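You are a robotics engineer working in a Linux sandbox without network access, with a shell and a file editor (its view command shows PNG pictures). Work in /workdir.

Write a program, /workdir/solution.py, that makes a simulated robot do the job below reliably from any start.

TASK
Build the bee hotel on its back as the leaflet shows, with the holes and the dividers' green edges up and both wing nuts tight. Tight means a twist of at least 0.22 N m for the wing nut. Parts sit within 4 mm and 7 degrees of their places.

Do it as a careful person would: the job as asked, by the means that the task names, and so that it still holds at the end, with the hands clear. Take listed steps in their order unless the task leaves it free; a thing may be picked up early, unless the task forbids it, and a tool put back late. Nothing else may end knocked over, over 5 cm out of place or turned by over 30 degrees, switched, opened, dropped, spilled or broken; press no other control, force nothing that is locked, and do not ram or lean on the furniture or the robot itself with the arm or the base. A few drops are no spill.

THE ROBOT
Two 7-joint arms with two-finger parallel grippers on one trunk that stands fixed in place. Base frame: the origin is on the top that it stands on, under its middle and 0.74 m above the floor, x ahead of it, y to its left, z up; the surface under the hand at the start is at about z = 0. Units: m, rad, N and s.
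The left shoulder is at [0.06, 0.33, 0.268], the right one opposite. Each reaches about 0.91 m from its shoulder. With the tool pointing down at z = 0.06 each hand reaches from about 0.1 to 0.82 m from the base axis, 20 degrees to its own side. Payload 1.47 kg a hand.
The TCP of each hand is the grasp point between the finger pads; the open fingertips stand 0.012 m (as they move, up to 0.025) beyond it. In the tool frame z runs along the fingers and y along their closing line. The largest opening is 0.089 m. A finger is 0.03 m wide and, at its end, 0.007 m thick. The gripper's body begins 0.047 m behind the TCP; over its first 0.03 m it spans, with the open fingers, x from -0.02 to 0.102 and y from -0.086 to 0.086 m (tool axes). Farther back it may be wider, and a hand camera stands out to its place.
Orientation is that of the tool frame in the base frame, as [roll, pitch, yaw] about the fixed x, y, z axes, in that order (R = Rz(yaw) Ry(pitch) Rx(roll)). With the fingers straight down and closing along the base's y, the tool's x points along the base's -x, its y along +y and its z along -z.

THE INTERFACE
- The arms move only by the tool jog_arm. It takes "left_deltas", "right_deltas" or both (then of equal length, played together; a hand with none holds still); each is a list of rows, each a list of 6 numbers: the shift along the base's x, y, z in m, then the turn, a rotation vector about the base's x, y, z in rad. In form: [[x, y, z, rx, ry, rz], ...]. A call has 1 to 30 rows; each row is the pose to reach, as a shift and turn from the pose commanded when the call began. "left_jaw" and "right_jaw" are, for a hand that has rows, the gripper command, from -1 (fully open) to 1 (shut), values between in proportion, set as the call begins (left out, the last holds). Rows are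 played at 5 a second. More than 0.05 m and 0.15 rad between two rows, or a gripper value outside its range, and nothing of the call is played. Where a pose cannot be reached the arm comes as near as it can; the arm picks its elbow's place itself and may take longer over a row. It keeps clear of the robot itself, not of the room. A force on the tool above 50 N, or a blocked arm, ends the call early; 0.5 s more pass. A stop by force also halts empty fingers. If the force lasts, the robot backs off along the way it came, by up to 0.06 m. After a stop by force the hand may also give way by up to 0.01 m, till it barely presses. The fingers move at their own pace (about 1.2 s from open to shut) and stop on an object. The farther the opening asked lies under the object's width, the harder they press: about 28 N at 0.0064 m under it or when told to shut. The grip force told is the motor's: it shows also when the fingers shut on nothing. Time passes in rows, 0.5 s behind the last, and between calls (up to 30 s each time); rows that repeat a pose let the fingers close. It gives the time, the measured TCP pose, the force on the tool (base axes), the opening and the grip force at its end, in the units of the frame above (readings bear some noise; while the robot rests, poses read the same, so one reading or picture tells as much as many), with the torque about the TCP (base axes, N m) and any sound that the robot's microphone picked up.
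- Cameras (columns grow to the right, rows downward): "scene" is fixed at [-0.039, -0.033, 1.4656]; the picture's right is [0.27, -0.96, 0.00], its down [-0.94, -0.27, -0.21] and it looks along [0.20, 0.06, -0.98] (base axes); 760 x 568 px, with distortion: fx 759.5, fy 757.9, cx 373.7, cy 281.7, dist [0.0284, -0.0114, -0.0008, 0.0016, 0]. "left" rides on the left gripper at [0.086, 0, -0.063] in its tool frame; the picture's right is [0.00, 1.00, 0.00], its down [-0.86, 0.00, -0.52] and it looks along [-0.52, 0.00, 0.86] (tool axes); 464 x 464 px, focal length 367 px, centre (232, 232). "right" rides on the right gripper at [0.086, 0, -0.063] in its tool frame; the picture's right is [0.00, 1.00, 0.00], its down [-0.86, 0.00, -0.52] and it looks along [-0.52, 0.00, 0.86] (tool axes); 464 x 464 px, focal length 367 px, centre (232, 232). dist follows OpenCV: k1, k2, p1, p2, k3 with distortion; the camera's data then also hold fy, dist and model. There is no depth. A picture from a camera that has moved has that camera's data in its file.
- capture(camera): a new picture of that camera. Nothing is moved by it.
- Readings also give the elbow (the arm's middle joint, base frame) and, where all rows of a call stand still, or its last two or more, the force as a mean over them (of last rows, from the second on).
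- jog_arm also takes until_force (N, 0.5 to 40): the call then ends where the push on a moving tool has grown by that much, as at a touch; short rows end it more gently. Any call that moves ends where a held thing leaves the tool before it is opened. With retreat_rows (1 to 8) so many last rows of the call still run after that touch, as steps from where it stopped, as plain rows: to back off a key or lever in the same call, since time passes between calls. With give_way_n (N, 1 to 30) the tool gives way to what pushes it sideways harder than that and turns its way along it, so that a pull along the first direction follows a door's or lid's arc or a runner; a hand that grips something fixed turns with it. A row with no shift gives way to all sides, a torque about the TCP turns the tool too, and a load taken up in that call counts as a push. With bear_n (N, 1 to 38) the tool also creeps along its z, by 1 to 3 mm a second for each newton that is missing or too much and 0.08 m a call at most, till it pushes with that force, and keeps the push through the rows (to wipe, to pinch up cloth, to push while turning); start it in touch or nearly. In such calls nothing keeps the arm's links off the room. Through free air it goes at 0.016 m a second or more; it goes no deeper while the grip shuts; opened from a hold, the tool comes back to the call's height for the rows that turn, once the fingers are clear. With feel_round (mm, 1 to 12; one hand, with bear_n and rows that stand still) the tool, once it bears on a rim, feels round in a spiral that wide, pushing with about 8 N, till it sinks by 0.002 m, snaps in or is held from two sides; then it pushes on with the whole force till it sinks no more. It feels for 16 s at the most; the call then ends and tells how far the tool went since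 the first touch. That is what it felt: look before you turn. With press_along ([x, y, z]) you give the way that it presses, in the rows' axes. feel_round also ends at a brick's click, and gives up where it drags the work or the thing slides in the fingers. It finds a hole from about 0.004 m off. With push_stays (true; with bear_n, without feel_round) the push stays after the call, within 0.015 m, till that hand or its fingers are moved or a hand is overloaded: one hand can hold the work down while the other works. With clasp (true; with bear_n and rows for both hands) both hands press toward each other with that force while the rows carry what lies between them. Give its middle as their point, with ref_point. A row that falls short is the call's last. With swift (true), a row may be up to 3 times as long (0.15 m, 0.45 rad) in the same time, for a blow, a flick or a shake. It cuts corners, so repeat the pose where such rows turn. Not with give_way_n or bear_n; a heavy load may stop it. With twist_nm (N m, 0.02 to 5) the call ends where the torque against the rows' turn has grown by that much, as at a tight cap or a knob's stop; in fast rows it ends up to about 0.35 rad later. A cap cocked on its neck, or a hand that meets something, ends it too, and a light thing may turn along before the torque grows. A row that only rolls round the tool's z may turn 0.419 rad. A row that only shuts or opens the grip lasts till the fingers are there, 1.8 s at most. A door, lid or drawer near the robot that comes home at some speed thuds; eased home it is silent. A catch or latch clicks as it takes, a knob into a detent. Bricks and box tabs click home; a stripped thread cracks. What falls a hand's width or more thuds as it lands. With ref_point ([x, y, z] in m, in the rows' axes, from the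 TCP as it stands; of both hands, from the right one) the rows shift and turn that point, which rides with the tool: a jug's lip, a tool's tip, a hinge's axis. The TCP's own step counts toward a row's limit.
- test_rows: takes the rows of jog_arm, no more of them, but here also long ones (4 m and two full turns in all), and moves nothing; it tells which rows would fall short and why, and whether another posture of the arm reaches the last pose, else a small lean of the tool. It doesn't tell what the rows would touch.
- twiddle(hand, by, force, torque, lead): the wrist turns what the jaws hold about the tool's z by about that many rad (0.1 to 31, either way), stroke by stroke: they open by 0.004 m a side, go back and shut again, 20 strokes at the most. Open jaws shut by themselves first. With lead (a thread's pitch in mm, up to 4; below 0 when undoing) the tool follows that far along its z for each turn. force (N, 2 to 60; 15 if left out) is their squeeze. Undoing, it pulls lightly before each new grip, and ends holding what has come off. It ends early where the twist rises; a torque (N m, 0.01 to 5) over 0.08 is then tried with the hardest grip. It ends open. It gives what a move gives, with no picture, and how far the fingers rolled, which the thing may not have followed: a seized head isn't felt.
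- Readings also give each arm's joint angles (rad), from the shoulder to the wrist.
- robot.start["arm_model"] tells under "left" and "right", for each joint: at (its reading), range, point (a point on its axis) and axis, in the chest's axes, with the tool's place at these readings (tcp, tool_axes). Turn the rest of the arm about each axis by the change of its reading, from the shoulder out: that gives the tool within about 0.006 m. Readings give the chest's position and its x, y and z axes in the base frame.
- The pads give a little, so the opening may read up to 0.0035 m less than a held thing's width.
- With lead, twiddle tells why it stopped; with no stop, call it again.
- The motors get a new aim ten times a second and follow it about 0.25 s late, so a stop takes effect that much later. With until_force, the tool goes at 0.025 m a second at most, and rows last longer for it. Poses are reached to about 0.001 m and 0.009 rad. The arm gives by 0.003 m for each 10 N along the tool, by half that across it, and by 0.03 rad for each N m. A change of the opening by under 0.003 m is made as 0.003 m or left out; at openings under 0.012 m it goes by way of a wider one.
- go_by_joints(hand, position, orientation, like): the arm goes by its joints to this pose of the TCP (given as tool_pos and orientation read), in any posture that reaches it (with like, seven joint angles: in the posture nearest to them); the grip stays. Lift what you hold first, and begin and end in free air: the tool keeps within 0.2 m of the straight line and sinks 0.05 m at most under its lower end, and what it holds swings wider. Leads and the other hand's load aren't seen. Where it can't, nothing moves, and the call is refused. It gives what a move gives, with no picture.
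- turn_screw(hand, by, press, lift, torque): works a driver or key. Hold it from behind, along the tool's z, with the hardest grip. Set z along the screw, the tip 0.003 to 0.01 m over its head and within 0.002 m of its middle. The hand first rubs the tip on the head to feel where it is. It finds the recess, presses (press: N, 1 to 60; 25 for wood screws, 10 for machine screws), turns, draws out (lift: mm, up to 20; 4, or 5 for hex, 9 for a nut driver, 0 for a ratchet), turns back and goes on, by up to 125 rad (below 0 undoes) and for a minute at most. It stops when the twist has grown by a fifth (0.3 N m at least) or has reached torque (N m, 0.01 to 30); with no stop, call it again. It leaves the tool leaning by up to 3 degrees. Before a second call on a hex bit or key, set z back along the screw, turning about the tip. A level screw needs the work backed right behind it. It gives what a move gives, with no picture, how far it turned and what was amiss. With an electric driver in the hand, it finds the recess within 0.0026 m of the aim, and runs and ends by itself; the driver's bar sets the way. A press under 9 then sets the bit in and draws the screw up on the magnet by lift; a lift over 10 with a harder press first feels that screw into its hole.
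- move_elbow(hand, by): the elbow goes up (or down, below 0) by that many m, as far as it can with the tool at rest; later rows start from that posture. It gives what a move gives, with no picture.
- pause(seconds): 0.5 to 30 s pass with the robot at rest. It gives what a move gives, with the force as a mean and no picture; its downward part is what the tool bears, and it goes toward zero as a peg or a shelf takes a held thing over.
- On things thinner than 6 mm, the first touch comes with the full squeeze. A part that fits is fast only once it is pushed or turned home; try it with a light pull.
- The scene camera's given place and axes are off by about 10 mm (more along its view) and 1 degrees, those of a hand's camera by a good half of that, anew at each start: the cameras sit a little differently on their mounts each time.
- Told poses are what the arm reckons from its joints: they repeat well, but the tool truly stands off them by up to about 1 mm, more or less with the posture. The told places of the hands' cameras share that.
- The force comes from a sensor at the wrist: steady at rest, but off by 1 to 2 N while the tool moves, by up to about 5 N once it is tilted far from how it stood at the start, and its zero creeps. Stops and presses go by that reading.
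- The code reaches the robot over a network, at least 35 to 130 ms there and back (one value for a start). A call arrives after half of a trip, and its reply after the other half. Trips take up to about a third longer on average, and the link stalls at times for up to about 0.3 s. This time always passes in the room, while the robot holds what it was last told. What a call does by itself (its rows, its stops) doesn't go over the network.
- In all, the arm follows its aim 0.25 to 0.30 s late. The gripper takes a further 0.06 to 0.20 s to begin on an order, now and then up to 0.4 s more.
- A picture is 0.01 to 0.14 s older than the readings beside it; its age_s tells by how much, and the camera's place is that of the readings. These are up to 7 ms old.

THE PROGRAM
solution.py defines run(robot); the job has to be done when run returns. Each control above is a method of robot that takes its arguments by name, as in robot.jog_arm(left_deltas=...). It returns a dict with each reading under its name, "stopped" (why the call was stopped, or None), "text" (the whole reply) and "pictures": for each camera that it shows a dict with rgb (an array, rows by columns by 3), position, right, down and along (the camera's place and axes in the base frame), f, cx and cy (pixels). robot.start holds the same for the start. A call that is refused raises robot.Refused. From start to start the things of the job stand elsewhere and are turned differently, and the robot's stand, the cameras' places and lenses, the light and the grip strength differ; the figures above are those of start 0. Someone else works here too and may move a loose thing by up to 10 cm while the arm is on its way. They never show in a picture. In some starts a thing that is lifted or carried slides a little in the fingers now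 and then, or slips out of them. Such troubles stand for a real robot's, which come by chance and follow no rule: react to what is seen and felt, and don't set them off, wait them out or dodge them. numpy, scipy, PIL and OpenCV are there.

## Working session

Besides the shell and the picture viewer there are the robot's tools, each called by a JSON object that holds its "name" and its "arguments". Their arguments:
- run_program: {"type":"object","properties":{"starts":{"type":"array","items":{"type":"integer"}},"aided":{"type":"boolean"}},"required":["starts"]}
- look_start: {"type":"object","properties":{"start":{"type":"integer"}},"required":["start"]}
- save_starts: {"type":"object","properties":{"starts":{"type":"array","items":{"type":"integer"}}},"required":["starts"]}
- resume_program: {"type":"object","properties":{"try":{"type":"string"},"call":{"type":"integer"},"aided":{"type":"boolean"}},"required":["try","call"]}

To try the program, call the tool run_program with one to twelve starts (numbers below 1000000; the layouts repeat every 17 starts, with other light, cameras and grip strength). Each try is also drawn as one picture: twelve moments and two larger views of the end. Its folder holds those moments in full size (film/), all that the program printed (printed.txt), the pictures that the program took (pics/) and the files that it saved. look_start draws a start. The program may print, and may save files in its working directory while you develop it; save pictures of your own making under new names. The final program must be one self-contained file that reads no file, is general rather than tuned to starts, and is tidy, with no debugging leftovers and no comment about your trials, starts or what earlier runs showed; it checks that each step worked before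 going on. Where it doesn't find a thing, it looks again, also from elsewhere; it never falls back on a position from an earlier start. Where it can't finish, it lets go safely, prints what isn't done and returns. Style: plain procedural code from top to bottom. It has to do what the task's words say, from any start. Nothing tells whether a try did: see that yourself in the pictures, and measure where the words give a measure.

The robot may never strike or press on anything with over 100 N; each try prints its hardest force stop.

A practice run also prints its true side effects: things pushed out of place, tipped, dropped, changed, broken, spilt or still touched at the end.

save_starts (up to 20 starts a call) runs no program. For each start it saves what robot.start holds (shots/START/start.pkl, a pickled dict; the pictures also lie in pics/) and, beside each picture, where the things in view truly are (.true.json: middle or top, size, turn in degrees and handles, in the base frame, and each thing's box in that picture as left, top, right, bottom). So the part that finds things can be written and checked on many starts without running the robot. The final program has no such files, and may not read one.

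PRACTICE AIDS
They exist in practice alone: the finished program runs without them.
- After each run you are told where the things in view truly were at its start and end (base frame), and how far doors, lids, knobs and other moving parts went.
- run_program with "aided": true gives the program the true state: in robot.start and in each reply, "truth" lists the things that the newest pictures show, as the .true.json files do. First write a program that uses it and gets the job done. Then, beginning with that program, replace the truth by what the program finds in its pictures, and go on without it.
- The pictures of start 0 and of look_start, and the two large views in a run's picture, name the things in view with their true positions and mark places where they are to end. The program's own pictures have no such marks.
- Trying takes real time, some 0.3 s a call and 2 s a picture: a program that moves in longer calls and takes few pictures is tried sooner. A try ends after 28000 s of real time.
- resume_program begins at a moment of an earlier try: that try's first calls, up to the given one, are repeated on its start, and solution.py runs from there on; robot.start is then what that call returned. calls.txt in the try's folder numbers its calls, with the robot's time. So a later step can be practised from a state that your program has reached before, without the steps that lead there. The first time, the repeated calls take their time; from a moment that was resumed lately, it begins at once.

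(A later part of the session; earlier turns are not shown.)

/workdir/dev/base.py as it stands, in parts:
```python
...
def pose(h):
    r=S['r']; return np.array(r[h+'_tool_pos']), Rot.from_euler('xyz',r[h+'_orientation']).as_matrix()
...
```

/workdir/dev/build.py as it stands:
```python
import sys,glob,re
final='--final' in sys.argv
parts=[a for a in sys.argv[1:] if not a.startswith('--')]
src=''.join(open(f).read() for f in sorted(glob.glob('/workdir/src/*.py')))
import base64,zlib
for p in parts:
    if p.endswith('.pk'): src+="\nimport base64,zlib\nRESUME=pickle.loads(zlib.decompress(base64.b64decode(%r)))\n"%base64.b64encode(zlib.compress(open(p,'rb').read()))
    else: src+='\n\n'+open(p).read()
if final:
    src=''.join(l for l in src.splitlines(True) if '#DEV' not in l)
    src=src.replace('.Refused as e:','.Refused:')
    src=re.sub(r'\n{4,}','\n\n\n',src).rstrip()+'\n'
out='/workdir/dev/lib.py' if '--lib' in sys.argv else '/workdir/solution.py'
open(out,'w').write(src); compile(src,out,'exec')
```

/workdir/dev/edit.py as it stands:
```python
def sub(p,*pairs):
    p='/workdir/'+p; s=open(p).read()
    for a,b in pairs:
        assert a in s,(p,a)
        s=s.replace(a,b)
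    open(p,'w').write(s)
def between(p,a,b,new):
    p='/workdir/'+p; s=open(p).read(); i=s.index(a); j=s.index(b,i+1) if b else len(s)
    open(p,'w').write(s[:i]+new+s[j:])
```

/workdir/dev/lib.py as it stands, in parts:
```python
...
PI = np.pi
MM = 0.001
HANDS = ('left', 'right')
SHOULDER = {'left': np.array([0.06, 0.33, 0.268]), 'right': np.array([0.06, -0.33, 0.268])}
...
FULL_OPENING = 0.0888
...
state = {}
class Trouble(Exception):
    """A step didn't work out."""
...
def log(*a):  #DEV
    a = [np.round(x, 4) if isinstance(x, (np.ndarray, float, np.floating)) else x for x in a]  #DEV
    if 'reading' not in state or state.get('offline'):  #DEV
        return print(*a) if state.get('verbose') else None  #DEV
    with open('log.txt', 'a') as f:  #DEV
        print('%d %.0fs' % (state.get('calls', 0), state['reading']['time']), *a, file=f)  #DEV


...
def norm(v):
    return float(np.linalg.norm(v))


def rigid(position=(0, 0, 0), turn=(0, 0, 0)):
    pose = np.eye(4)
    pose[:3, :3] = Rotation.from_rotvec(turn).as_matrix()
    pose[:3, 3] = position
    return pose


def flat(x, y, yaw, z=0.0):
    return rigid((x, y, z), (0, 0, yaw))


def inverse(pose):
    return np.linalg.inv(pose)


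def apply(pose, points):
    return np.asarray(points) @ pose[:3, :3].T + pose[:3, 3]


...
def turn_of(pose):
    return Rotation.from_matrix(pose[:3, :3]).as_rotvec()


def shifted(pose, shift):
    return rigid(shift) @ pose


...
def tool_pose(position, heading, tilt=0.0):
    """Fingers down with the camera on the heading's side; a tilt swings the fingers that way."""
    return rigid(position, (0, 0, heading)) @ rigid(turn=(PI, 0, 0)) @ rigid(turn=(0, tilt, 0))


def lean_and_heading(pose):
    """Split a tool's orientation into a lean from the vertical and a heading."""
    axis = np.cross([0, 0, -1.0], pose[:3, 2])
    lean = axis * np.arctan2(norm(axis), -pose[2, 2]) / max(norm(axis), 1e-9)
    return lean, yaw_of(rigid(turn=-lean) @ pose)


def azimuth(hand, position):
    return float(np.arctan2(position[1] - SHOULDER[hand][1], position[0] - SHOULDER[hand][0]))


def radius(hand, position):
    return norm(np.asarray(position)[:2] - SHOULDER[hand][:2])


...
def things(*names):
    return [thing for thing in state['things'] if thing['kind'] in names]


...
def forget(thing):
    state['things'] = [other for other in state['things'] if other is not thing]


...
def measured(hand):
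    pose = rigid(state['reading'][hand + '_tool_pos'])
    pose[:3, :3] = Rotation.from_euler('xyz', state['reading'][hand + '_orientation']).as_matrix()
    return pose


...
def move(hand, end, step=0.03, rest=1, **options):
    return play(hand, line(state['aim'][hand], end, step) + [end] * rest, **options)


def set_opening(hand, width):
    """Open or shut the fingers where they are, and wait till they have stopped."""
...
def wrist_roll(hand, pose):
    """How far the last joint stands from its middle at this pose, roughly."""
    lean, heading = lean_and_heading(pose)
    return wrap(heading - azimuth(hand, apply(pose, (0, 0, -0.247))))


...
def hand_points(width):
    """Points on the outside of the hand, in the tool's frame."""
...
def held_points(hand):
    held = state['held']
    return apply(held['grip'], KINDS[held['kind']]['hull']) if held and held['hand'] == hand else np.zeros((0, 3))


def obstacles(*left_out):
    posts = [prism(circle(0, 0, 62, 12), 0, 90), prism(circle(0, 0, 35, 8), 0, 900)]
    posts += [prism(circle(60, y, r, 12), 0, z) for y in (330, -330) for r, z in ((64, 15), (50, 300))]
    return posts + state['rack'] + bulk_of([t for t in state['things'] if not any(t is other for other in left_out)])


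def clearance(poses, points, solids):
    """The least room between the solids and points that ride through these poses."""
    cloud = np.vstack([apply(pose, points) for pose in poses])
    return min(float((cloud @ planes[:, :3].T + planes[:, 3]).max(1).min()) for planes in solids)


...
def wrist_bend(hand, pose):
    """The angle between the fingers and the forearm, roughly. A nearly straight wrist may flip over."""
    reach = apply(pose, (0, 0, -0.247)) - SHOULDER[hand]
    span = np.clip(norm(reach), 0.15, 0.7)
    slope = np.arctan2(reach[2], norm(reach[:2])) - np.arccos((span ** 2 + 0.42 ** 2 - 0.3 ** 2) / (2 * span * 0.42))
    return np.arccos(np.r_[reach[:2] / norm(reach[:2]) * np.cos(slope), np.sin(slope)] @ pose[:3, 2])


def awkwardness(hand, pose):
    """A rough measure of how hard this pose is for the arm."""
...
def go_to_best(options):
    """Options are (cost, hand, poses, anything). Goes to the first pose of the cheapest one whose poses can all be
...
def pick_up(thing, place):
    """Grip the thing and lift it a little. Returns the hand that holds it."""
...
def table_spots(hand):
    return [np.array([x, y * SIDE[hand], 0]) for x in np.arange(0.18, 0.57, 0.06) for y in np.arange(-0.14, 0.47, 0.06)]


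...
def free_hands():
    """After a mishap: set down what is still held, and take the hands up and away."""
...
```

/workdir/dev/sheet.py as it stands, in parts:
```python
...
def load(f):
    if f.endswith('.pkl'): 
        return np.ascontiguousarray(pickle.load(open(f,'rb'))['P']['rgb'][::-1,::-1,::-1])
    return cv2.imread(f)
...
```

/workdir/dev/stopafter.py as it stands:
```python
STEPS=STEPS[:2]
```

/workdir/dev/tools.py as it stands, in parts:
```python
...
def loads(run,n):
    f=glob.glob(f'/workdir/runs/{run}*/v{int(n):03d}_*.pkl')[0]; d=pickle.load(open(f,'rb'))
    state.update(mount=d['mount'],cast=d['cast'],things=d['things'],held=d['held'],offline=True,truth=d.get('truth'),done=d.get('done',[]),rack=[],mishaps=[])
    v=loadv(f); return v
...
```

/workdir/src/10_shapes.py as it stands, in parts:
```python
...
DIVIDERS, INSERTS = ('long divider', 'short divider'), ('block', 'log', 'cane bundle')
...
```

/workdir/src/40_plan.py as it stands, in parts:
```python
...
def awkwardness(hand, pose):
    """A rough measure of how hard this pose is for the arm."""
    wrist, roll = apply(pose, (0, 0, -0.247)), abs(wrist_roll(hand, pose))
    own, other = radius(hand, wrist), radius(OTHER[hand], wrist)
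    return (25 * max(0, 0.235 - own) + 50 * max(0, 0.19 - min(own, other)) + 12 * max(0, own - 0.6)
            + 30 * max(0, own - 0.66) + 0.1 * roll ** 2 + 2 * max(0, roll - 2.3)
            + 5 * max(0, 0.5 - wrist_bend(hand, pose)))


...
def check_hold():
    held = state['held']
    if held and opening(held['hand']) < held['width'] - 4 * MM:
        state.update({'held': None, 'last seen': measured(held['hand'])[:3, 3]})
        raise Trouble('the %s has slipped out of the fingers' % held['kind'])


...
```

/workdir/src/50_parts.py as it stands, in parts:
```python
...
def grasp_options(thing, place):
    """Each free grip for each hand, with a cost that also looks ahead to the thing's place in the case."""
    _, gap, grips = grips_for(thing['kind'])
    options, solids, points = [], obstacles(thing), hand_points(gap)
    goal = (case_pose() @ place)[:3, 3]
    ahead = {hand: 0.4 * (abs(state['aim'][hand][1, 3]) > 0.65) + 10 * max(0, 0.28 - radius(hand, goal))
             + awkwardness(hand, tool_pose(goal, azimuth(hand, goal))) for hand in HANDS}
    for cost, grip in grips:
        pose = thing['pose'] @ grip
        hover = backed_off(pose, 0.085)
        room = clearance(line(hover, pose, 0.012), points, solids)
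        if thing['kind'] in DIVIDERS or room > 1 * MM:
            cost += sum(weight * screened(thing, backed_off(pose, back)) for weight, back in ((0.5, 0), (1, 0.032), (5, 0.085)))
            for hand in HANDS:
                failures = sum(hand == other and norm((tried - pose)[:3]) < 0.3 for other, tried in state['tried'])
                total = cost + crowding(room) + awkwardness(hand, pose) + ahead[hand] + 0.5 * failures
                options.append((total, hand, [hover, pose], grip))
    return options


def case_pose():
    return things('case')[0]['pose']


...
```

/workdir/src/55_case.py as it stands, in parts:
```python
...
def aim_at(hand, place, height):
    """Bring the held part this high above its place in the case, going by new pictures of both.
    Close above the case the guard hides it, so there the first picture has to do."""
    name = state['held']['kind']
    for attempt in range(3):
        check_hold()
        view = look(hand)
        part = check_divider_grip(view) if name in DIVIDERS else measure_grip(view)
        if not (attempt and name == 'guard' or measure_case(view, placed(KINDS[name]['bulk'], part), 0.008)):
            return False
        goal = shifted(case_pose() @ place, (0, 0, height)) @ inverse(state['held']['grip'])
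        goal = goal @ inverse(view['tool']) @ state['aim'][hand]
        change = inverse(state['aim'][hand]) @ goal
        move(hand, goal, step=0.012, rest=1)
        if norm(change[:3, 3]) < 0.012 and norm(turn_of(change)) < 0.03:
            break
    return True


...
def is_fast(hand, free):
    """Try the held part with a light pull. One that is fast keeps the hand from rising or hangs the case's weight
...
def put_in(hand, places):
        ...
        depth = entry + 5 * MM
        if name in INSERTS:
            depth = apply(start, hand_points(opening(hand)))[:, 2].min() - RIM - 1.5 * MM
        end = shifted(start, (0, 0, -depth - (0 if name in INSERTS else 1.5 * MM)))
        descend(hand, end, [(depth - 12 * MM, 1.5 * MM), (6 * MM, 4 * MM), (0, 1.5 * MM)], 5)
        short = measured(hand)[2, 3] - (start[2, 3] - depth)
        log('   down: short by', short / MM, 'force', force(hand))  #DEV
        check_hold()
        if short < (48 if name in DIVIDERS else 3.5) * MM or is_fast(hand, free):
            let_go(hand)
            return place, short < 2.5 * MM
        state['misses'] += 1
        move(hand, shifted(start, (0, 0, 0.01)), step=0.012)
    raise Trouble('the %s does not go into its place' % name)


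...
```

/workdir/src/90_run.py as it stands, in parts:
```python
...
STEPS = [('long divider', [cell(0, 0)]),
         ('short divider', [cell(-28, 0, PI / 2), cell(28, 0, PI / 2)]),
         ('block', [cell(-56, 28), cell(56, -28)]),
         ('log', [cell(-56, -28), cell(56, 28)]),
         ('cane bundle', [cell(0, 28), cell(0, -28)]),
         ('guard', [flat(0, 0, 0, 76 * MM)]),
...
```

{"name": "resume_program", "arguments": {"try": "037_start55", "call": 82, "aided": true}}

```text
start 55: the program ran to its end; ended at 305 s after 111 calls; force stops 0; side effects: none; picture: runs/038_start55/film.png
truly, at the start (base frame, m): hotel case middle [0.387, 0.114, 0.053], turned 158.0 degrees; long divider middle [0.318, 0.35, 0.039], turned -90.0 degrees; short divider middle [0.242, 0.35, 0.039], turned -90.0 degrees; short divider middle [0.28, 0.35, 0.039], turned -90.0 degrees; drilled block middle [0.231, -0.113, 0.033], turned 54.0 degrees; drilled block middle [0.457, -0.075, 0.033], turned -140.0 degrees; drilled log middle [0.407, -0.195, 0.033], turned 75.0 degrees; drilled log middle [0.169, -0.295, 0.033], turned -24.0 degrees; cane bundle middle [0.389, -0.369, 0.033], turned -137.0 degrees; cane bundle middle [0.498, -0.281, 0.033], turned 142.0 degrees; mesh guard middle [0.496, 0.403, 0.01], turned -98.0 degrees; wing nut middle [0.259, -0.269, 0.008], turned 48.0 degrees; wing nut middle [0.158, 0.037, 0.008], turned -101.0 degrees; leaflet middle [0.648, 0.052, 0.133], turned -90.0 degrees
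truly, at the end (base frame, m): hotel case middle [0.388, 0.115, 0.053], turned 158.0 degrees; long divider middle [0.4, 0.143, 0.041], turned 158.0 degrees; short divider middle [0.425, 0.133, 0.041], turned -112.0 degrees; short divider middle [0.371, 0.148, 0.084], turned -114.0 degrees; drilled block middle [0.231, -0.113, 0.033], turned 54.0 degrees; drilled block middle [0.457, -0.075, 0.033], turned -140.0 degrees; drilled log middle [0.407, -0.195, 0.033], turned 75.0 degrees; drilled log middle [0.169, -0.295, 0.033], turned -24.0 degrees; cane bundle middle [0.389, -0.369, 0.033], turned -137.0 degrees; cane bundle middle [0.498, -0.281, 0.033], turned 142.0 degrees; mesh guard middle [0.496, 0.403, 0.01], turned -98.0 degrees; wing nut middle [0.259, -0.269, 0.008], turned 48.0 degrees; wing nut middle [0.158, 0.037, 0.008], turned -101.0 degrees; leaflet middle [0.648, 0.052, 0.133], turned -90.0 degrees
Not finished: the short divider is stuck above its place. Still to be fitted: short divider.
```

```bash
cd /workdir; cut -c1-170 runs/038_start55/log.txt
```

```text
82 137s checkpoint 0
88 144s      seen long divider 0.9235 0.9679 [0.3998 0.1431] 2.7591
94 158s    stop: stopped in row 6 (right hand): the force on the tool changed by as much as was asked; the commanded pose now l
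94 158s    NOTE pressed -0.0586
98 169s    stop: stopped in row 4 (right hand): the force on the tool changed by as much as was asked; the commanded pose now l
98 169s    NOTE pressed 0.1414
100 172s checkpoint 1
102 175s pick short divider right cost 1.0955 at [0.2424 0.3486] lean 0.55
103 175s      seen short divider 0.8939 0.995 [0.2795 0.3498] 1.5726
103 175s      seen short divider 0.8938 0.9948 [0.2418 0.3497] 1.5743
106 178s    near 0.032 0.9404 [-0.1322  0.1488] -0.0006 TRUE [0.3 0.4 0. ] yaw -0.2 tilt 0
108 181s    near 0 0.7852 [ 0.411  -0.2326] -0.0011 TRUE [ 0.1 -0.   0. ] yaw -0.1 tilt 0
110 184s    width 0.0061 force [-0.6  0.1  0. ]
113 189s put short divider cost 0.3787 [-0.028  0.   ] 0 0
114 189s    in hand 0.9971 [1.5 0.  0. ] [ 0.  -0.   0.1] width 0.0061 TRUE [-0.4 -0.3  0.1] yaw -0.5 tilt 0
114 189s TROUBLE the short divider has slid in the fingers
114 189s checkpoint 1
117 199s    stop: stopped in row 29 (right hand): the force on the tool changed by as much as was asked; the commanded pose now 
117 199s    NOTE set down [0.24 0.02] [ 0.3245 -0.332  -0.4038] [-0.7  0.2  0.7]
125 208s pick short divider right cost 0.1438 at [0.24 0.02] lean 0.55
126 208s      seen short divider 0.9016 1.0 [0.2396 0.0202] 1.9006
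129 212s    near 0.032 0.9623 [ 0.1318 -0.1295] -0.0007 TRUE [ 0.3 -0.3  0. ] yaw 0.1 tilt 0
131 215s    near 0 0.8943 [0.1179 0.1177] -0.0003 TRUE [ 0.5 -0.4  0. ] yaw 0.2 tilt 0
133 217s    width 0.0061 force [-0.4  0.1 -0.1]
136 222s put short divider cost 0.3787 [-0.028  0.   ] 0 0
137 222s    in hand 1.0 [ 0.2 -0.   0. ] [ 0.  -0.   0.1] width 0.0061 TRUE [ 0.2 -0.1  0.2] yaw -0.5 tilt 0
137 222s    case 0.8577 [ 0.6943 -0.2406] 0.0402 TRUE [-0.4 -0.4  0.5] yaw -0.1 tilt 0
139 224s    in hand 1.0 [ 0. -0.  0.] [ 0. -0.  0.] width 0.0061 TRUE [ 0.2 -0.2  0.6] yaw -0.1 tilt 0
139 224s    case 0.8596 [0.1769 0.2128] 0.0832 TRUE [-0.2 -0.3  0.5] yaw -0.2 tilt 0
141 231s    down: short by -0.8125 force [-0.2  0.   0.3]
145 235s    case 0.8453 [ 0.1345 -0.3138] -0.1186 TRUE [-0.2 -0.6  0.5] yaw -0.1 tilt 0
145 235s    sits short divider 1.0 [-0.2988 -0.0245] -0.1354 TRUE [ 0.2 -0.2  0. ] yaw 0.0 tilt 0
145 235s checkpoint 2
147 238s pick short divider right cost 0.0164 at [0.2795 0.3498] lean 0.55
148 238s      seen short divider 0.9054 0.9954 [0.2798 0.3498] 1.5714
151 241s    near 0.032 0.9402 [0.0478 0.2677] 0.0014 TRUE [0.4 0.2 0. ] yaw -0.1 tilt 0
153 244s    near 0 0.8832 [ 0.0828 -0.2975] -0.0002 TRUE [0.1 0.1 0. ] yaw -0.1 tilt 0
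155 246s    width 0.0061 force [-0.5 -0.3  0.1]
158 251s put short divider cost 0.6471 [0.028 0.   ] 0 0
159 251s    NOTE glare
159 251s    case 0.9625 [-0.4697  0.1919] 0.083 TRUE [-0.6 -0.3  0.5] yaw -0.2 tilt 0
161 253s    NOTE glare
161 253s    case 0.9381 [ 0.0875 -0.2403] 0.0014 TRUE [-0.6 -0.5  0.5] yaw -0.2 tilt 0
162 254s    fell short [ 0.0116  0.0009 -0.0073] [-0.0074  0.0233 -0.0045] [0.895, 0.106, 0.126, 2.358, 0.572, 0.141, -0.71]
163 256s    stop: stopped in row 6 (right hand): the force on the tool changed by as much as was asked; the commanded pose now l
163 256s    down: short by 70.0 force [-0.1  0.8  0.7]
164 257s    pull 1.8 1.4 [ -2.6  -4.9 -12.6] 0.0061
169 262s    case 0.945 [0.0324 0.1013] -0.0238 TRUE [-0.5 -0.4  0.5] yaw -0.1 tilt 0
169 262s    sits short divider 0.5089 [-2.5974 -0.4334] -0.4743 TRUE [-1.6 -6.2 41. ] yaw 0.3 tilt 30
174 269s    stop: stopped in row 4 (right hand): the force on the tool changed by as much as was asked; the commanded pose now l
174 269s    NOTE pressed 64.6414
177 276s    stop: stopped in row 21 (right hand): the force on the tool changed by as much as was asked; the commanded pose now 
177 276s    NOTE pressed 26.3414
180 281s    stop: stopped in row 5 (right hand): the force on the tool changed by as much as was asked; the commanded pose now l
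180 281s    NOTE pressed 67.9414
183 288s    stop: stopped in row 22 (right hand): the force on the tool changed by as much as was asked; the commanded pose now 
183 288s    NOTE pressed 25.7414
186 292s    stop: stopped in row 4 (right hand): the force on the tool changed by as much as was asked; the commanded pose now l
186 292s    NOTE pressed 67.6414
189 300s    stop: stopped in row 22 (right hand): the force on the tool changed by as much as was asked; the commanded pose now 
189 300s    NOTE pressed 25.2414
190 301s TROUBLE the short divider is stuck above its place
190 301s checkpoint 2
```

View /workdir/runs/038_start55/film.png

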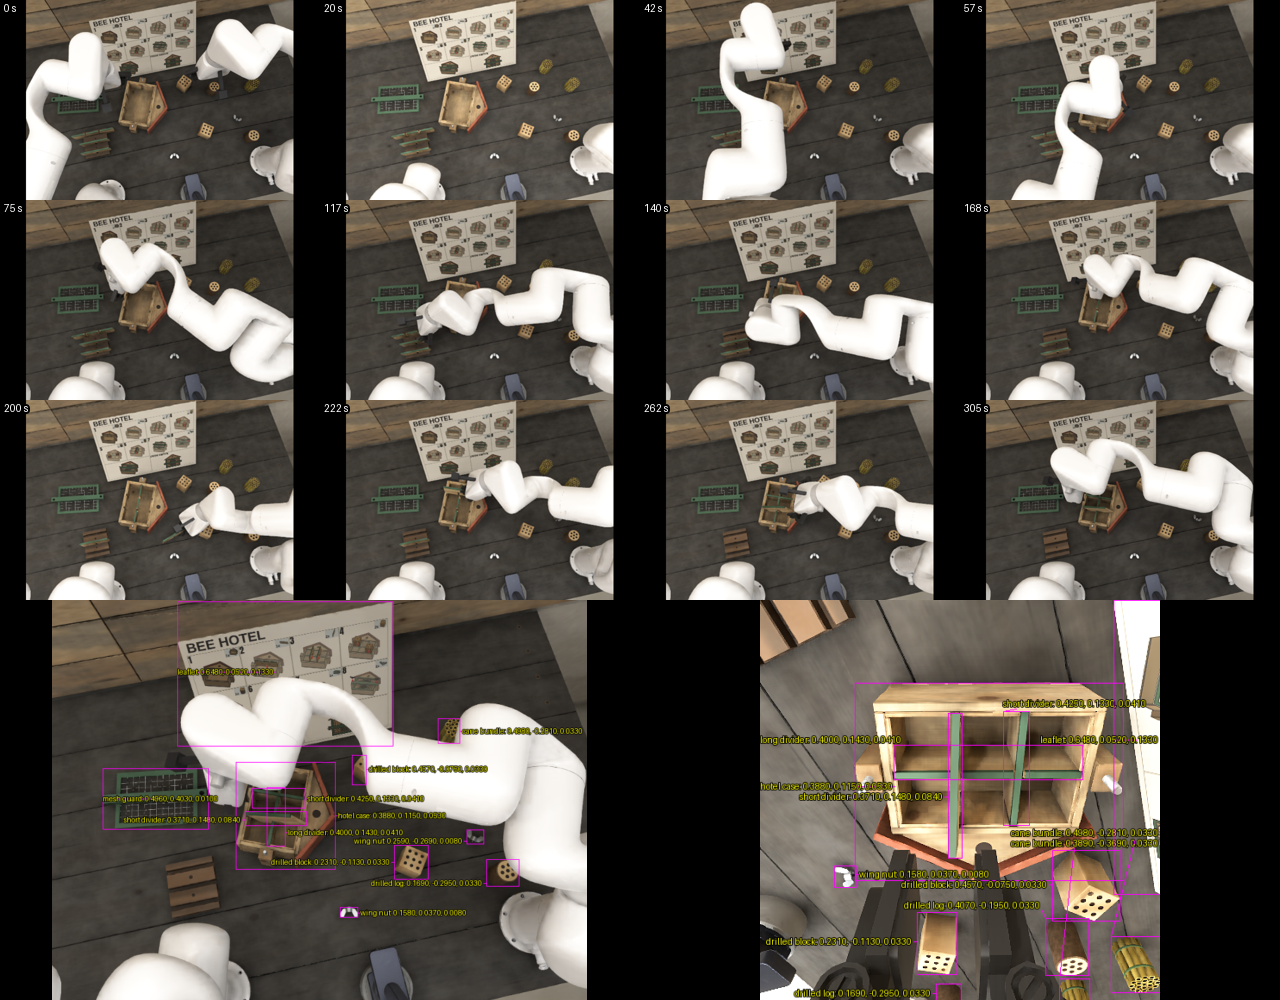

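```bash
cd /workdir; python3 dev/build.py --lib; cd dev; cat > t13.py <<'EOF'
from tools import *
for n in (137,139,159,161):
    v=loads('038_start55',n); T=v['tool']; h=v['hand']
    print(n,h,T[:3,3].round(3),'z axis',T[:3,2].round(2),'bend',wrist_bend(h,T).round(2),'roll',round(wrist_roll(h,T),2),'awk',round(awkwardness(h,T),2),'wrist r',round(radius(h,apply(T,(0,0,-0.247))),3))
d=pickle.load(open(glob.glob('../shots/*/start.pkl')[0],'rb'))
m=d['arm_model']['right']
for k,v in m.items(): print(k,v)
EOF
python3 t13.py
```

```text
137 right [0.412 0.099 0.187] z axis [ 0.19  0.48 -0.85] bend 0.68 roll 0.4 awk 0.02 wrist r 0.434
139 right [0.412 0.1   0.152] z axis [ 0.2   0.48 -0.85] bend 0.59 roll 0.39 awk 0.02 wrist r 0.434
159 right [0.36  0.121 0.187] z axis [ 0.2   0.48 -0.85] bend 0.64 roll 0.27 awk 0.01 wrist r 0.416
161 right [0.362 0.124 0.158] z axis [ 0.2   0.49 -0.85] bend 0.55 roll 0.27 awk 0.01 wrist r 0.417
at [0.72606, -0.2419, -0.06004, 2.03942, -0.01449, 1.34443, -2.47104]
range [[-3.05433, 3.05433], [-2.02458, 2.05949], [-3.05433, 3.05433], [-0.05236, 3.15905], [-3.05433, 3.05433], [-1.65806, 3.10669], [-3.05433, 3.05433]]
point [[0.06, -0.33, 0.0], [0.06, -0.33, 0.0], [0.0075, -0.3766, 0.2845], [0.0477, -0.3452, 0.2971], [0.3234, -0.1277, 0.2954], [0.3234, -0.1277, 0.2954], [0.3828, -0.0805, 0.1984]]
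axis [[0.0, 0.0, 1.0], [-0.6639, 0.7478, 0.0], [-0.1791, -0.159, 0.9709], [-0.6192, 0.7851, 0.0144], [0.763, 0.6059, -0.2252], [-0.6218, 0.7832, 0.0003], [-0.0008, -0.0003, -1.0]]
slides [False, False, False, False, False, False, False]
tcp [0.3827, -0.0805, 0.0486]
tool_axes [[-1.0, -0.0005, 0.0008], [-0.0005, 1.0, -0.0003], [-0.0008, -0.0003, -1.0]]
```

```bash
cd /workdir; grep -H "fell short" runs/02[89]*/log.txt runs/03*/log.txt | cut -c6-210; cd dev; cat > e.py <<'EOF'
from edit import *
between('src/40_plan.py','def wrist_bend','def awkwardness','''def wrist_bend(hand, pose):
    """The angle between the fingers and the forearm, roughly. A nearly straight wrist may flip over."""
    fingers, wrist = pose[:3, 2], apply(pose, (0, 0, -0.247)) - SHOULDER[hand]
    outward = np.cross(fingers, np.cross(wrist * (1, 1, 0), fingers))
    reach = wrist - 0.076 * outward / max(norm(outward), 1e-9)
    span = np.clip(norm(reach), 0.15, 0.64)
    slope = np.arctan2(reach[2], norm(reach[:2])) - np.arccos((span ** 2 + 0.351 ** 2 - 0.298 ** 2) / (2 * span * 0.351)) - 0.22
    forearm = np.r_[reach[:2] / norm(reach[:2]) * np.cos(slope), np.sin(slope)]
    return np.arccos(forearm @ fingers) * np.sign(forearm @ outward)


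''')
EOF
python3 e.py; cd ..; python3 dev/build.py --lib; cd dev; cat > t13.py <<'EOF'
from tools import *
import re
rows=[]
for r in sorted(glob.glob('../runs/03[378]_*')):
    for f in sorted(glob.glob(r+'/v*.pkl')):
        d=pickle.load(open(f,'rb')); T=d['tool']; h=d['hand']
        b=wrist_bend(h,T)
        if b<0.35: rows.append((b,r.split('/')[-1],f.split('/')[-1],d['held'] and d['held']['kind'],T[2,3].round(2),round(norm(lean_and_heading(T)[0]),2)))
for x in sorted(rows,key=lambda x:x[0])[:60]: print('%.2f'%x[0],*x[1:])
print(len(rows))
EOF
python3 t13.py
```

```text
028_start21/log.txt:212 333s    fell short [ 0.0173  0.004  -0.0183] [-0.0143  0.0301 -0.0061] [0.698, 0.621, 0.571, 1.789, -0.272, 0.283, -0.255]
028_start21/log.txt:213 336s    fell short [-0.0161 -0.0045  0.0162] [ 0.0137 -0.0321  0.0063] [0.353, 0.302, 0.867, 2.004, -0.017, 0.431, -0.433]
028_start21/log.txt:216 342s    fell short [ 0.0122  0.0021 -0.0134] [-0.008   0.0241 -0.0021] [0.976, 0.557, 0.283, 1.801, 0.215, 0.269, -0.6]
028_start23/log.txt:163 239s    fell short [ 0.0127  0.0019 -0.0088] [-0.0061  0.017   0.0007] [0.876, 0.681, 0.429, 1.794, -0.243, 0.188, -0.258]
028_start23/log.txt:164 241s    fell short [-0.0122 -0.0018  0.0093] [ 0.0074 -0.0181  0.0036] [0.394, 0.188, 0.853, 2.101, 0.129, 0.403, -0.532]
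031_start31/log.txt:355 569s    fell short [-0.0001  0.0002 -0.0311] [-0.0015 -0.004   0.0004] [-0.354, -1.304, 1.127, 2.923, 0.932, 1.539, -0.826]
031_start33/log.txt:169 274s    fell short [ 0.0003 -0.0005  0.0255] [-0.0014  0.007   0.0012] [-1.382, -0.52, 2.637, 1.768, 0.536, 0.862, 1.848]
038_start55/log.txt:162 254s    fell short [ 0.0116  0.0009 -0.0073] [-0.0074  0.0233 -0.0045] [0.895, 0.106, 0.126, 2.358, 0.572, 0.141, -0.71]
-0.34 037_start51 v263_right.pkl None 0.07 0.55
-0.32 037_start51 v288_right.pkl None 0.07 0.54
-0.30 037_start53 v114_right.pkl None 0.08 0.55
-0.30 033_start36 v114_right.pkl None 0.08 0.55
-0.28 037_start52 v169_right.pkl None 0.07 0.55
-0.28 037_start53 v092_right.pkl None 0.08 0.55
-0.28 037_start52 v198_right.pkl None 0.07 0.55
-0.28 037_start52 v254_right.pkl None 0.07 0.55
-0.27 037_start51 v215_right.pkl None 0.07 0.56
-0.27 033_start36 v092_right.pkl None 0.08 0.55
-0.27 037_start52 v226_right.pkl None 0.07 0.55
-0.27 037_start51 v192_right.pkl None 0.07 0.55
-0.24 033_start31 v092_right.pkl None 0.08 0.55
-0.24 037_start48 v092_right.pkl None 0.08 0.55
-0.20 037_start50 v092_right.pkl None 0.08 0.55
-0.20 037_start44 v092_right.pkl None 0.08 0.55
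-0.19 037_start51 v261_right.pkl None 0.1 0.55
-0.18 037_start51 v213_right.pkl None 0.1 0.56
-0.18 037_start52 v167_right.pkl None 0.1 0.55
-0.18 037_start52 v252_right.pkl None 0.1 0.55
-0.18 037_start51 v286_right.pkl None 0.1 0.54
-0.18 037_start52 v196_right.pkl None 0.1 0.55
-0.17 037_start51 v190_right.pkl None 0.1 0.55
-0.17 037_start52 v224_right.pkl None 0.1 0.55
0.01 037_start51 v210_right.pkl None 0.15 0.55
0.02 037_start52 v221_right.pkl None 0.15 0.55
0.02 037_start52 v249_right.pkl None 0.15 0.55
0.03 037_start52 v164_right.pkl None 0.15 0.55
0.03 037_start51 v187_right.pkl None 0.15 0.54
0.03 037_start52 v193_right.pkl None 0.15 0.54
0.12 037_start51 v258_right.pkl None 0.15 0.55
0.12 037_start51 v283_right.pkl None 0.15 0.55
0.15 033_start40 v122_right.pkl short divider 0.15 0.55
0.17 033_start38 v102_right.pkl short divider 0.15 0.55
0.17 038_start55 v161_right.pkl short divider 0.16 0.56
0.17 037_start52 v146_right.pkl None 0.08 0.55
0.17 033_start38 v108_right.pkl None 0.15 0.55
0.18 037_start49 v123_right.pkl None 0.08 0.55
0.18 037_start53 v364_left.pkl None 0.03 0.15
0.19 037_start52 v144_right.pkl None 0.11 0.55
0.19 037_start47 v094_right.pkl None 0.08 0.55
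0.19 033_start41 v092_right.pkl None 0.08 0.55
0.19 037_start41 v092_right.pkl None 0.08 0.55
0.19 037_start49 v121_right.pkl None 0.11 0.55
0.20 033_start44 v092_right.pkl None 0.08 0.55
0.21 037_start47 v092_right.pkl None 0.11 0.55
0.21 033_start43 v092_right.pkl None 0.08 0.55
0.21 037_start44 v090_right.pkl None 0.11 0.55
0.21 033_start44 v090_right.pkl None 0.11 0.55
0.21 033_start46 v094_right.pkl None 0.08 0.55
0.21 037_start50 v090_right.pkl None 0.11 0.55
0.21 033_start41 v090_right.pkl None 0.11 0.55
0.21 033_start37 v094_right.pkl None 0.08 0.55
0.21 037_start41 v090_right.pkl None 0.11 0.55
0.21 033_start39 v090_right.pkl None 0.08 0.55
0.21 037_start51 v169_right.pkl None 0.08 0.55
0.21 033_start43 v090_right.pkl None 0.11 0.55
0.22 033_start38 v094_right.pkl None 0.08 0.55
0.22 033_start45 v153_right.pkl None 0.08 0.55
0.22 033_start40 v092_right.pkl None 0.08 0.55
211
```

```bash
cd /workdir/dev; cat > e.py <<'EOF'
from edit import *
sub('src/40_plan.py',("+ 5 * max(0, 0.5 - wrist_bend(hand, pose)))","+ 7 * max(0, 0.42 - wrist_bend(hand, pose)))"))
sub('src/50_parts.py',
("""    goal = (case_pose() @ place)[:3, 3]
    ahead = {hand: 0.4 * (abs(state['aim'][hand][1, 3]) > 0.65) + 10 * max(0, 0.28 - radius(hand, goal))
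             + awkwardness(hand, tool_pose(goal, azimuth(hand, goal))) for hand in HANDS}
""","""    home = case_pose() @ place
    goal = home[:3, 3]
    ahead = {hand: 0.4 * (abs(state['aim'][hand][1, 3]) > 0.65) + 10 * max(0, 0.28 - radius(hand, goal))
             + awkwardness(hand, tool_pose(goal, azimuth(hand, goal))) for hand in HANDS}
"""),
("""                options.append((total, hand, [hover, pose], grip))
""","""                if thing['kind'] in DIVIDERS:
                    total += min(awkwardness(hand, home @ flat(0, 0, turn) @ grip) for turn in (0, PI))
                options.append((total, hand, [hover, pose], grip))
"""))
sub('src/55_case.py',
("""        if norm(change[:3, 3]) < 0.012 and norm(turn_of(change)) < 0.03:
            break
    return True
""","""        if norm(change[:3, 3]) < 0.012 and norm(turn_of(change)) < 0.03 and norm((measured(hand) - goal)[:3, 3]) < 1.5 * MM:
            return True
    raise Trouble('the arm cannot hold the %s steady over its place' % name)
"""),
("for attempt in range(3):\n        check_hold()","for attempt in range(4):\n        check_hold()"),
("""        if short < (48 if name in DIVIDERS else 3.5) * MM or is_fast(hand, free):""",
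"""        if short < (48 if name in DIVIDERS else 3.5) * MM or short < depth - 6 * MM and is_fast(hand, free):"""),
("""        move(hand, goal, step=0.012, rest=1)
""","""        move(hand, goal, step=0.012, rest=1)
        log('   aimed', (measured(hand) - goal)[:3, 3] / MM, state['reading'][hand + '_joint angles'][5])  #DEV
"""))
EOF
python3 e.py; cd ..; python3 dev/build.py --lib; cd dev; cat > t14.py <<'EOF'
from tools import *
seen={}
for r in sorted(glob.glob('../runs/03[137]_*')):
    n=int(r.split('start')[1])%17
    fs=sorted(glob.glob(r+'/state*.pk'))
    if fs: seen[n]=fs[0]
for n in sorted(seen):
    state.update(pickle.load(open(seen[n],'rb'))); state.update(tried=[],offline=True)
    out=[]
    for name,places in STEPS[:2]:
        for t,place in zip(things(name),places):
            o=min(grasp_options(t,place),key=lambda o:o[0]); h=o[1]; g=o[3]
            P=min([case_pose()@place@flat(0,0,k)@g for k in (0,PI)],key=lambda p:awkwardness(h,p))
            out.append('%s c%.1f t%.2f b%.2f/%.2f r%.1f/%.1f'%(h[0],o[0],norm(lean_and_heading(g)[0]),wrist_bend(h,o[2][1]),wrist_bend(h,P),wrist_roll(h,o[2][1]),wrist_roll(h,P)))
            if name=='long divider': forget(t)
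    print(n,' | '.join(out))
EOF
python3 t14.py
```

```text
0 r c1.7 t0.55 b0.35/0.45 r0.4/1.0 | l c2.2 t0.55 b0.97/0.48 r2.2/1.1 | l c2.2 t0.55 b1.05/0.52 r2.2/1.2
1 l c2.1 t0.55 b0.96/0.53 r-2.0/-1.2 | l c2.6 t0.55 b1.07/0.44 r2.4/1.0 | l c2.7 t0.55 b1.15/0.48 r2.5/1.1
2 l c2.0 t0.55 b0.61/0.38 r-1.4/-0.8 | l c2.2 t0.55 b0.69/0.58 r-1.5/1.3 | l c3.1 t0.55 b1.13/0.63 r2.7/1.3
3 r c1.6 t0.55 b0.35/0.49 r0.4/1.0 | r c2.3 t0.55 b0.26/0.51 r0.4/-1.1 | l c2.2 t0.55 b1.05/0.57 r2.2/1.3
4 r c1.8 t0.55 b0.35/0.89 r0.4/-1.6 | l c2.3 t0.55 b0.97/0.88 r2.2/-1.8 | l c2.9 t0.55 b1.05/0.86 r2.2/-1.9
5 r c1.8 t0.55 b0.35/0.62 r0.4/-1.2 | r c2.8 t0.55 b0.21/0.39 r0.3/0.8 | r c2.8 t0.55 b0.26/0.35 r0.4/0.7
6 r c2.1 t0.55 b0.35/0.81 r0.4/-1.7 | l c3.5 t0.55 b0.97/0.48 r2.2/-1.1 | l c2.7 t0.55 b1.05/0.52 r2.2/-1.2
7 r c2.1 t0.55 b0.29/0.56 r0.5/1.2 | r c2.6 t0.55 b0.23/0.40 r0.4/-0.9 | r c2.8 t0.55 b0.19/0.44 r0.4/-1.0
8 r c1.8 t0.55 b0.37/0.48 r0.3/1.0 | r c2.5 t0.55 b0.26/0.53 r0.3/-1.1 | l c3.9 t0.55 b1.12/0.68 r-2.6/1.5
9 l c1.9 t0.55 b0.80/0.52 r-1.8/-1.1 | l c2.6 t0.55 b1.07/0.43 r2.5/1.0 | l c2.0 t0.55 b0.90/0.48 r-1.9/1.1
10 l c1.9 t0.55 b0.80/0.44 r-1.8/-1.0 | l c2.1 t0.55 b0.90/0.52 r-1.9/1.2 | l c2.7 t0.55 b1.07/0.56 r2.5/1.2
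11 r c2.1 t0.55 b0.35/0.36 r0.4/0.8 | r c2.7 t0.55 b0.21/0.67 r0.3/-1.3 | r c2.4 t0.55 b0.26/0.61 r0.4/-1.3
12 r c1.6 t0.55 b0.35/0.53 r0.4/1.1 | r c2.3 t0.55 b0.26/0.48 r0.4/-1.0 | l c2.2 t0.55 b1.05/0.58 r2.2/1.3
13 l c2.3 t0.55 b0.88/0.47 r-2.0/-1.1 | r c2.6 t0.55 b0.23/0.64 r0.4/-1.3 | l c2.5 t0.55 b1.04/0.56 r-2.2/1.3
14 l c1.9 t0.55 b0.71/0.60 r-1.6/-1.2 | l c2.8 t0.55 b1.09/0.44 r2.6/0.9 | r c2.4 t0.55 b0.26/0.54 r0.5/-1.2
15 r c2.6 t0.55 b0.23/0.57 r0.4/-1.2 | l c2.8 t0.55 b1.07/0.51 r2.4/-1.2 | r c3.4 t0.55 b0.14/0.39 r0.3/0.8
16 l c3.1 t0.00 b0.62/0.64 r-1.2/0.2 | l c2.4 t0.55 b0.90/0.81 r-1.9/-1.8 | l c2.8 t0.55 b1.07/0.84 r2.5/-1.7
```

```bash
cd /workdir; python3 dev/build.py runs/037_start54/state126.pk dev/stopafter.py
```

```text
(no output)
```

{"name": "resume_program", "arguments": {"try": "037_start54", "call": 126, "aided": true}}

```text
start 54: the program ran to its end; ended at 349 s after 85 calls; force stops 0; side effects: none; picture: runs/039_start54/film.png
truly, at the start (base frame, m): hotel case middle [0.4, 0.068, 0.053], turned -82.0 degrees; long divider middle [0.318, 0.35, 0.039], turned -90.0 degrees; short divider middle [0.242, 0.35, 0.039], turned -90.0 degrees; short divider middle [0.28, 0.35, 0.039], turned -90.0 degrees; drilled block middle [0.236, 0.206, 0.033], turned 67.0 degrees; drilled block middle [0.135, -0.197, 0.033], turned 11.0 degrees; drilled log middle [0.238, 0.017, 0.033], turned 19.0 degrees; drilled log middle [0.477, -0.185, 0.033], turned -131.0 degrees; cane bundle middle [0.274, -0.23, 0.033], turned -175.0 degrees; cane bundle middle [0.544, -0.325, 0.033], turned -70.0 degrees; mesh guard middle [0.434, 0.517, 0.01], turned 94.0 degrees; wing nut middle [0.382, -0.34, 0.008], turned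 -129.0 degrees; wing nut middle [0.166, 0.109, 0.008], turned 109.0 degrees; leaflet middle [0.655, 0.2, 0.133], turned -88.0 degrees
truly, at the end (base frame, m): hotel case middle [0.4, 0.068, 0.053], turned -82.0 degrees; long divider middle [0.369, 0.064, 0.041], turned -82.0 degrees; short divider middle [0.366, 0.092, 0.041], turned -171.0 degrees; short divider middle [0.374, 0.036, 0.041], turned -172.0 degrees; drilled block middle [0.236, 0.206, 0.033], turned 67.0 degrees; drilled block middle [0.135, -0.197, 0.033], turned 11.0 degrees; drilled log middle [0.238, 0.017, 0.033], turned 19.0 degrees; drilled log middle [0.477, -0.185, 0.033], turned -131.0 degrees; cane bundle middle [0.274, -0.23, 0.033], turned -175.0 degrees; mesh guard middle [0.434, 0.517, 0.01], turned 94.0 degrees; wing nut middle [0.382, -0.34, 0.008], turned -129.0 degrees; wing nut middle [0.166, 0.109, 0.008], turned 109.0 degrees
```

```bash
cd /workdir; cut -c1-190 runs/039_start54/log.txt | grep -v " seen "
```

```text
126 209s checkpoint 1
133 224s pick short divider right cost 1.2472 at [0.2795 0.3504] lean 0.55
137 227s    near 0.032 0.9408 [ 0.1711 -0.0481] -0.0006 TRUE [ 0.1 -0.3  0. ] yaw -0.1 tilt 0
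139 230s    near 0 0.8159 [-0.0836 -0.2979] 0.0004 TRUE [-0.2 -0.3  0. ] yaw -0.1 tilt 0
141 233s    width 0.006 force [-0.2  0.3  0. ]
144 240s put short divider cost 0.1012 [0.028 0.   ] 0 0
145 240s    in hand 1.0 [-0.1  0.   0. ] [0.  0.  0.1] width 0.006 TRUE [-0.2  0.  -0.8] yaw -0.2 tilt 0
145 240s    case 0.9018 [-0.4183 -0.0014] -0.0445 TRUE [ 0.2 -0.2  0.5] yaw -0.4 tilt 0
146 241s    aimed [-0.366  -0.2801 -0.0067] 0.55
147 241s    in hand 0.9992 [ 0.1 -0.   0. ] [0. 0. 0.] width 0.006 TRUE [-0.2 -0.2 -0.4] yaw 0.3 tilt 0
147 241s    case 0.8661 [-0.0578 -0.2273] 0.0151 TRUE [ 0.5 -0.3  0.5] yaw -0.5 tilt 0
148 242s    aimed [-0.2534 -0.1882  0.5898] 0.553
149 249s    stop: stopped in row 30 (right hand): the force on the tool changed by as much as was asked; the commanded pose now 
149 249s    down: short by 0.1898 force [-0.2  0.3  0. ]
153 253s    case 0.7945 [-0.219   0.2679] -0.1186 TRUE [ 0.2 -0.5  0.5] yaw -0.3 tilt 0
153 253s    sits short divider 0.9991 [0.4995 0.0579] 0.2216 TRUE [-0.7 -0.4  0. ] yaw -0.6 tilt 0
153 253s checkpoint 2
155 256s pick flat short divider right cost 0.9734 at [ 0.2314 -0.0681] lean 0.0
156 256s    NOTE not recognised, share there 0.7898
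159 259s    near 0.032 0.7409 [-0.204   0.4953] 0.0005 TRUE [-0.7  0.1  0. ] yaw 179.7 tilt 90
161 262s    near 0 0.4557 [0.2383 0.1292] 0.002 TRUE [-1.  0.  0.] yaw 179.6 tilt 90
163 265s    width 0.066 force [-0.1  0.5 -0.1]
169 275s    hand over 0.8273 [-0.2426  0.2928  0.    ] 0.0039 TRUE [-0.8  0.5 -0.1] yaw -0.2 tilt 45
172 281s    taken [-0.1 -1.9 -0.1] [-0.3  0.8 -0.8]
179 301s    stop: stopped in row 30 (left hand): the force on the tool changed by as much as was asked; the commanded pose now l
179 301s    NOTE set down [ 0.36 -0.14] [-0.011 -0.113 -0.876] [-0.2 -0.7  0.3]
184 307s pick short divider left cost 0.5204 at [ 0.36 -0.14] lean 0.55
188 310s    near 0.032 0.9999 [-0.0235  0.3066] 0.0013 TRUE [-0.1  0.3  0. ] yaw -0.1 tilt 0
190 313s    near 0 0.9586 [ 0.2361 -0.055 ] -0.0008 TRUE [0.  0.6 0. ] yaw -0.0 tilt 0
192 316s    width 0.006 force [-0.5 -1.   0.1]
193 318s    no route left [0.3304 0.0866 0.1872]
193 318s    no route left [0.3997 0.0967 0.1872]
194 321s    NOTE straighten left True [0.356, 0.138, 0.452, 2.257, 0.77, 0.588, -1.621]
199 329s put short divider cost 0.1484 [-0.028  0.   ] 0 0
200 329s    in hand 0.9706 [-0.4  0.2  0. ] [ 0.  -0.  -0.3] width 0.006 TRUE [-0.3 -0.6  0.1] yaw -0.1 tilt 0
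200 329s    case 0.9276 [0.4461 0.1108] -0.0752 TRUE [0.  0.  0.5] yaw -0.3 tilt 0
201 330s    aimed [-0.6062 -0.3151 -0.3082] 0.468
202 330s    in hand 0.9852 [-0.1 -0.1  0. ] [-0.  -0.   0.2] width 0.006 TRUE [-0.7  0.1  0.4] yaw -0.3 tilt 0
202 330s    case 0.8917 [-0.18    0.1242] 0.082 TRUE [-0.1 -0.2  0.5] yaw -0.4 tilt 0
203 332s    aimed [-0.0891 -0.0698  0.4865] 0.473
204 338s    stop: stopped in row 30 (left hand): the force on the tool changed by as much as was asked; the commanded pose now l
204 338s    down: short by -0.2135 force [ 0.1 -0.4 -0.3]
208 342s    case 0.877 [ 0.2802 -0.1827] -0.0262 TRUE [0.1 0.1 0.5] yaw -0.3 tilt 0
208 342s    sits short divider 0.9956 [0.5278 0.4628] 0.3865 TRUE [0.4 0.3 0. ] yaw 0.3 tilt 0
208 342s checkpoint 3
```

```bash
cd /workdir; cat > dev/flatten.py <<'EOF'
_take_stock=take_stock
def take_stock():
    _take_stock()
    rng=np.random.default_rng(int(state['robot'].start['left_tool_pos'][0]*1e4))
    state.update({'tried': [], 'misses': 0, 'last seen': None,'mishaps':[]})
    for name in ('long divider','short divider'):
      try:
        thing=things(name)[-1]
        hand=pick_up(thing,dict(STEPS)[name][0]); held=state['held']; options=[]
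        pts=np.vstack([hand_points(0.03),held_points(hand)])
        for spot in table_spots(hand):
            for yaw in rng.uniform(0,2*PI,3):
                home=rigid(spot+(0,0,0.012),(0,0,yaw))@rigid(turn=(rng.choice([-0.4,0.4]),0,0))
                pose=home@inverse(held['grip'])
                if clearance([pose],pts,obstacles())>0.03: options.append((awkwardness(hand,pose)+rng.uniform(0,1),hand,[shifted(pose,(0,0,0.1)),pose],None))
        o=go_to_best(options); move(hand,o[2][1],step=0.02); set_opening(hand,FULL_OPENING); state['held']=None
        move(hand,shifted(state['aim'][hand],(0,0,0.12)))
        log('laid',name,o[2][1][:3,3])
      except Trouble as t:
        log('prep',t); free_hands()
STEPS=STEPS[:2]
EOF
python3 dev/build.py dev/flatten.py
```

```text
(no output)
```

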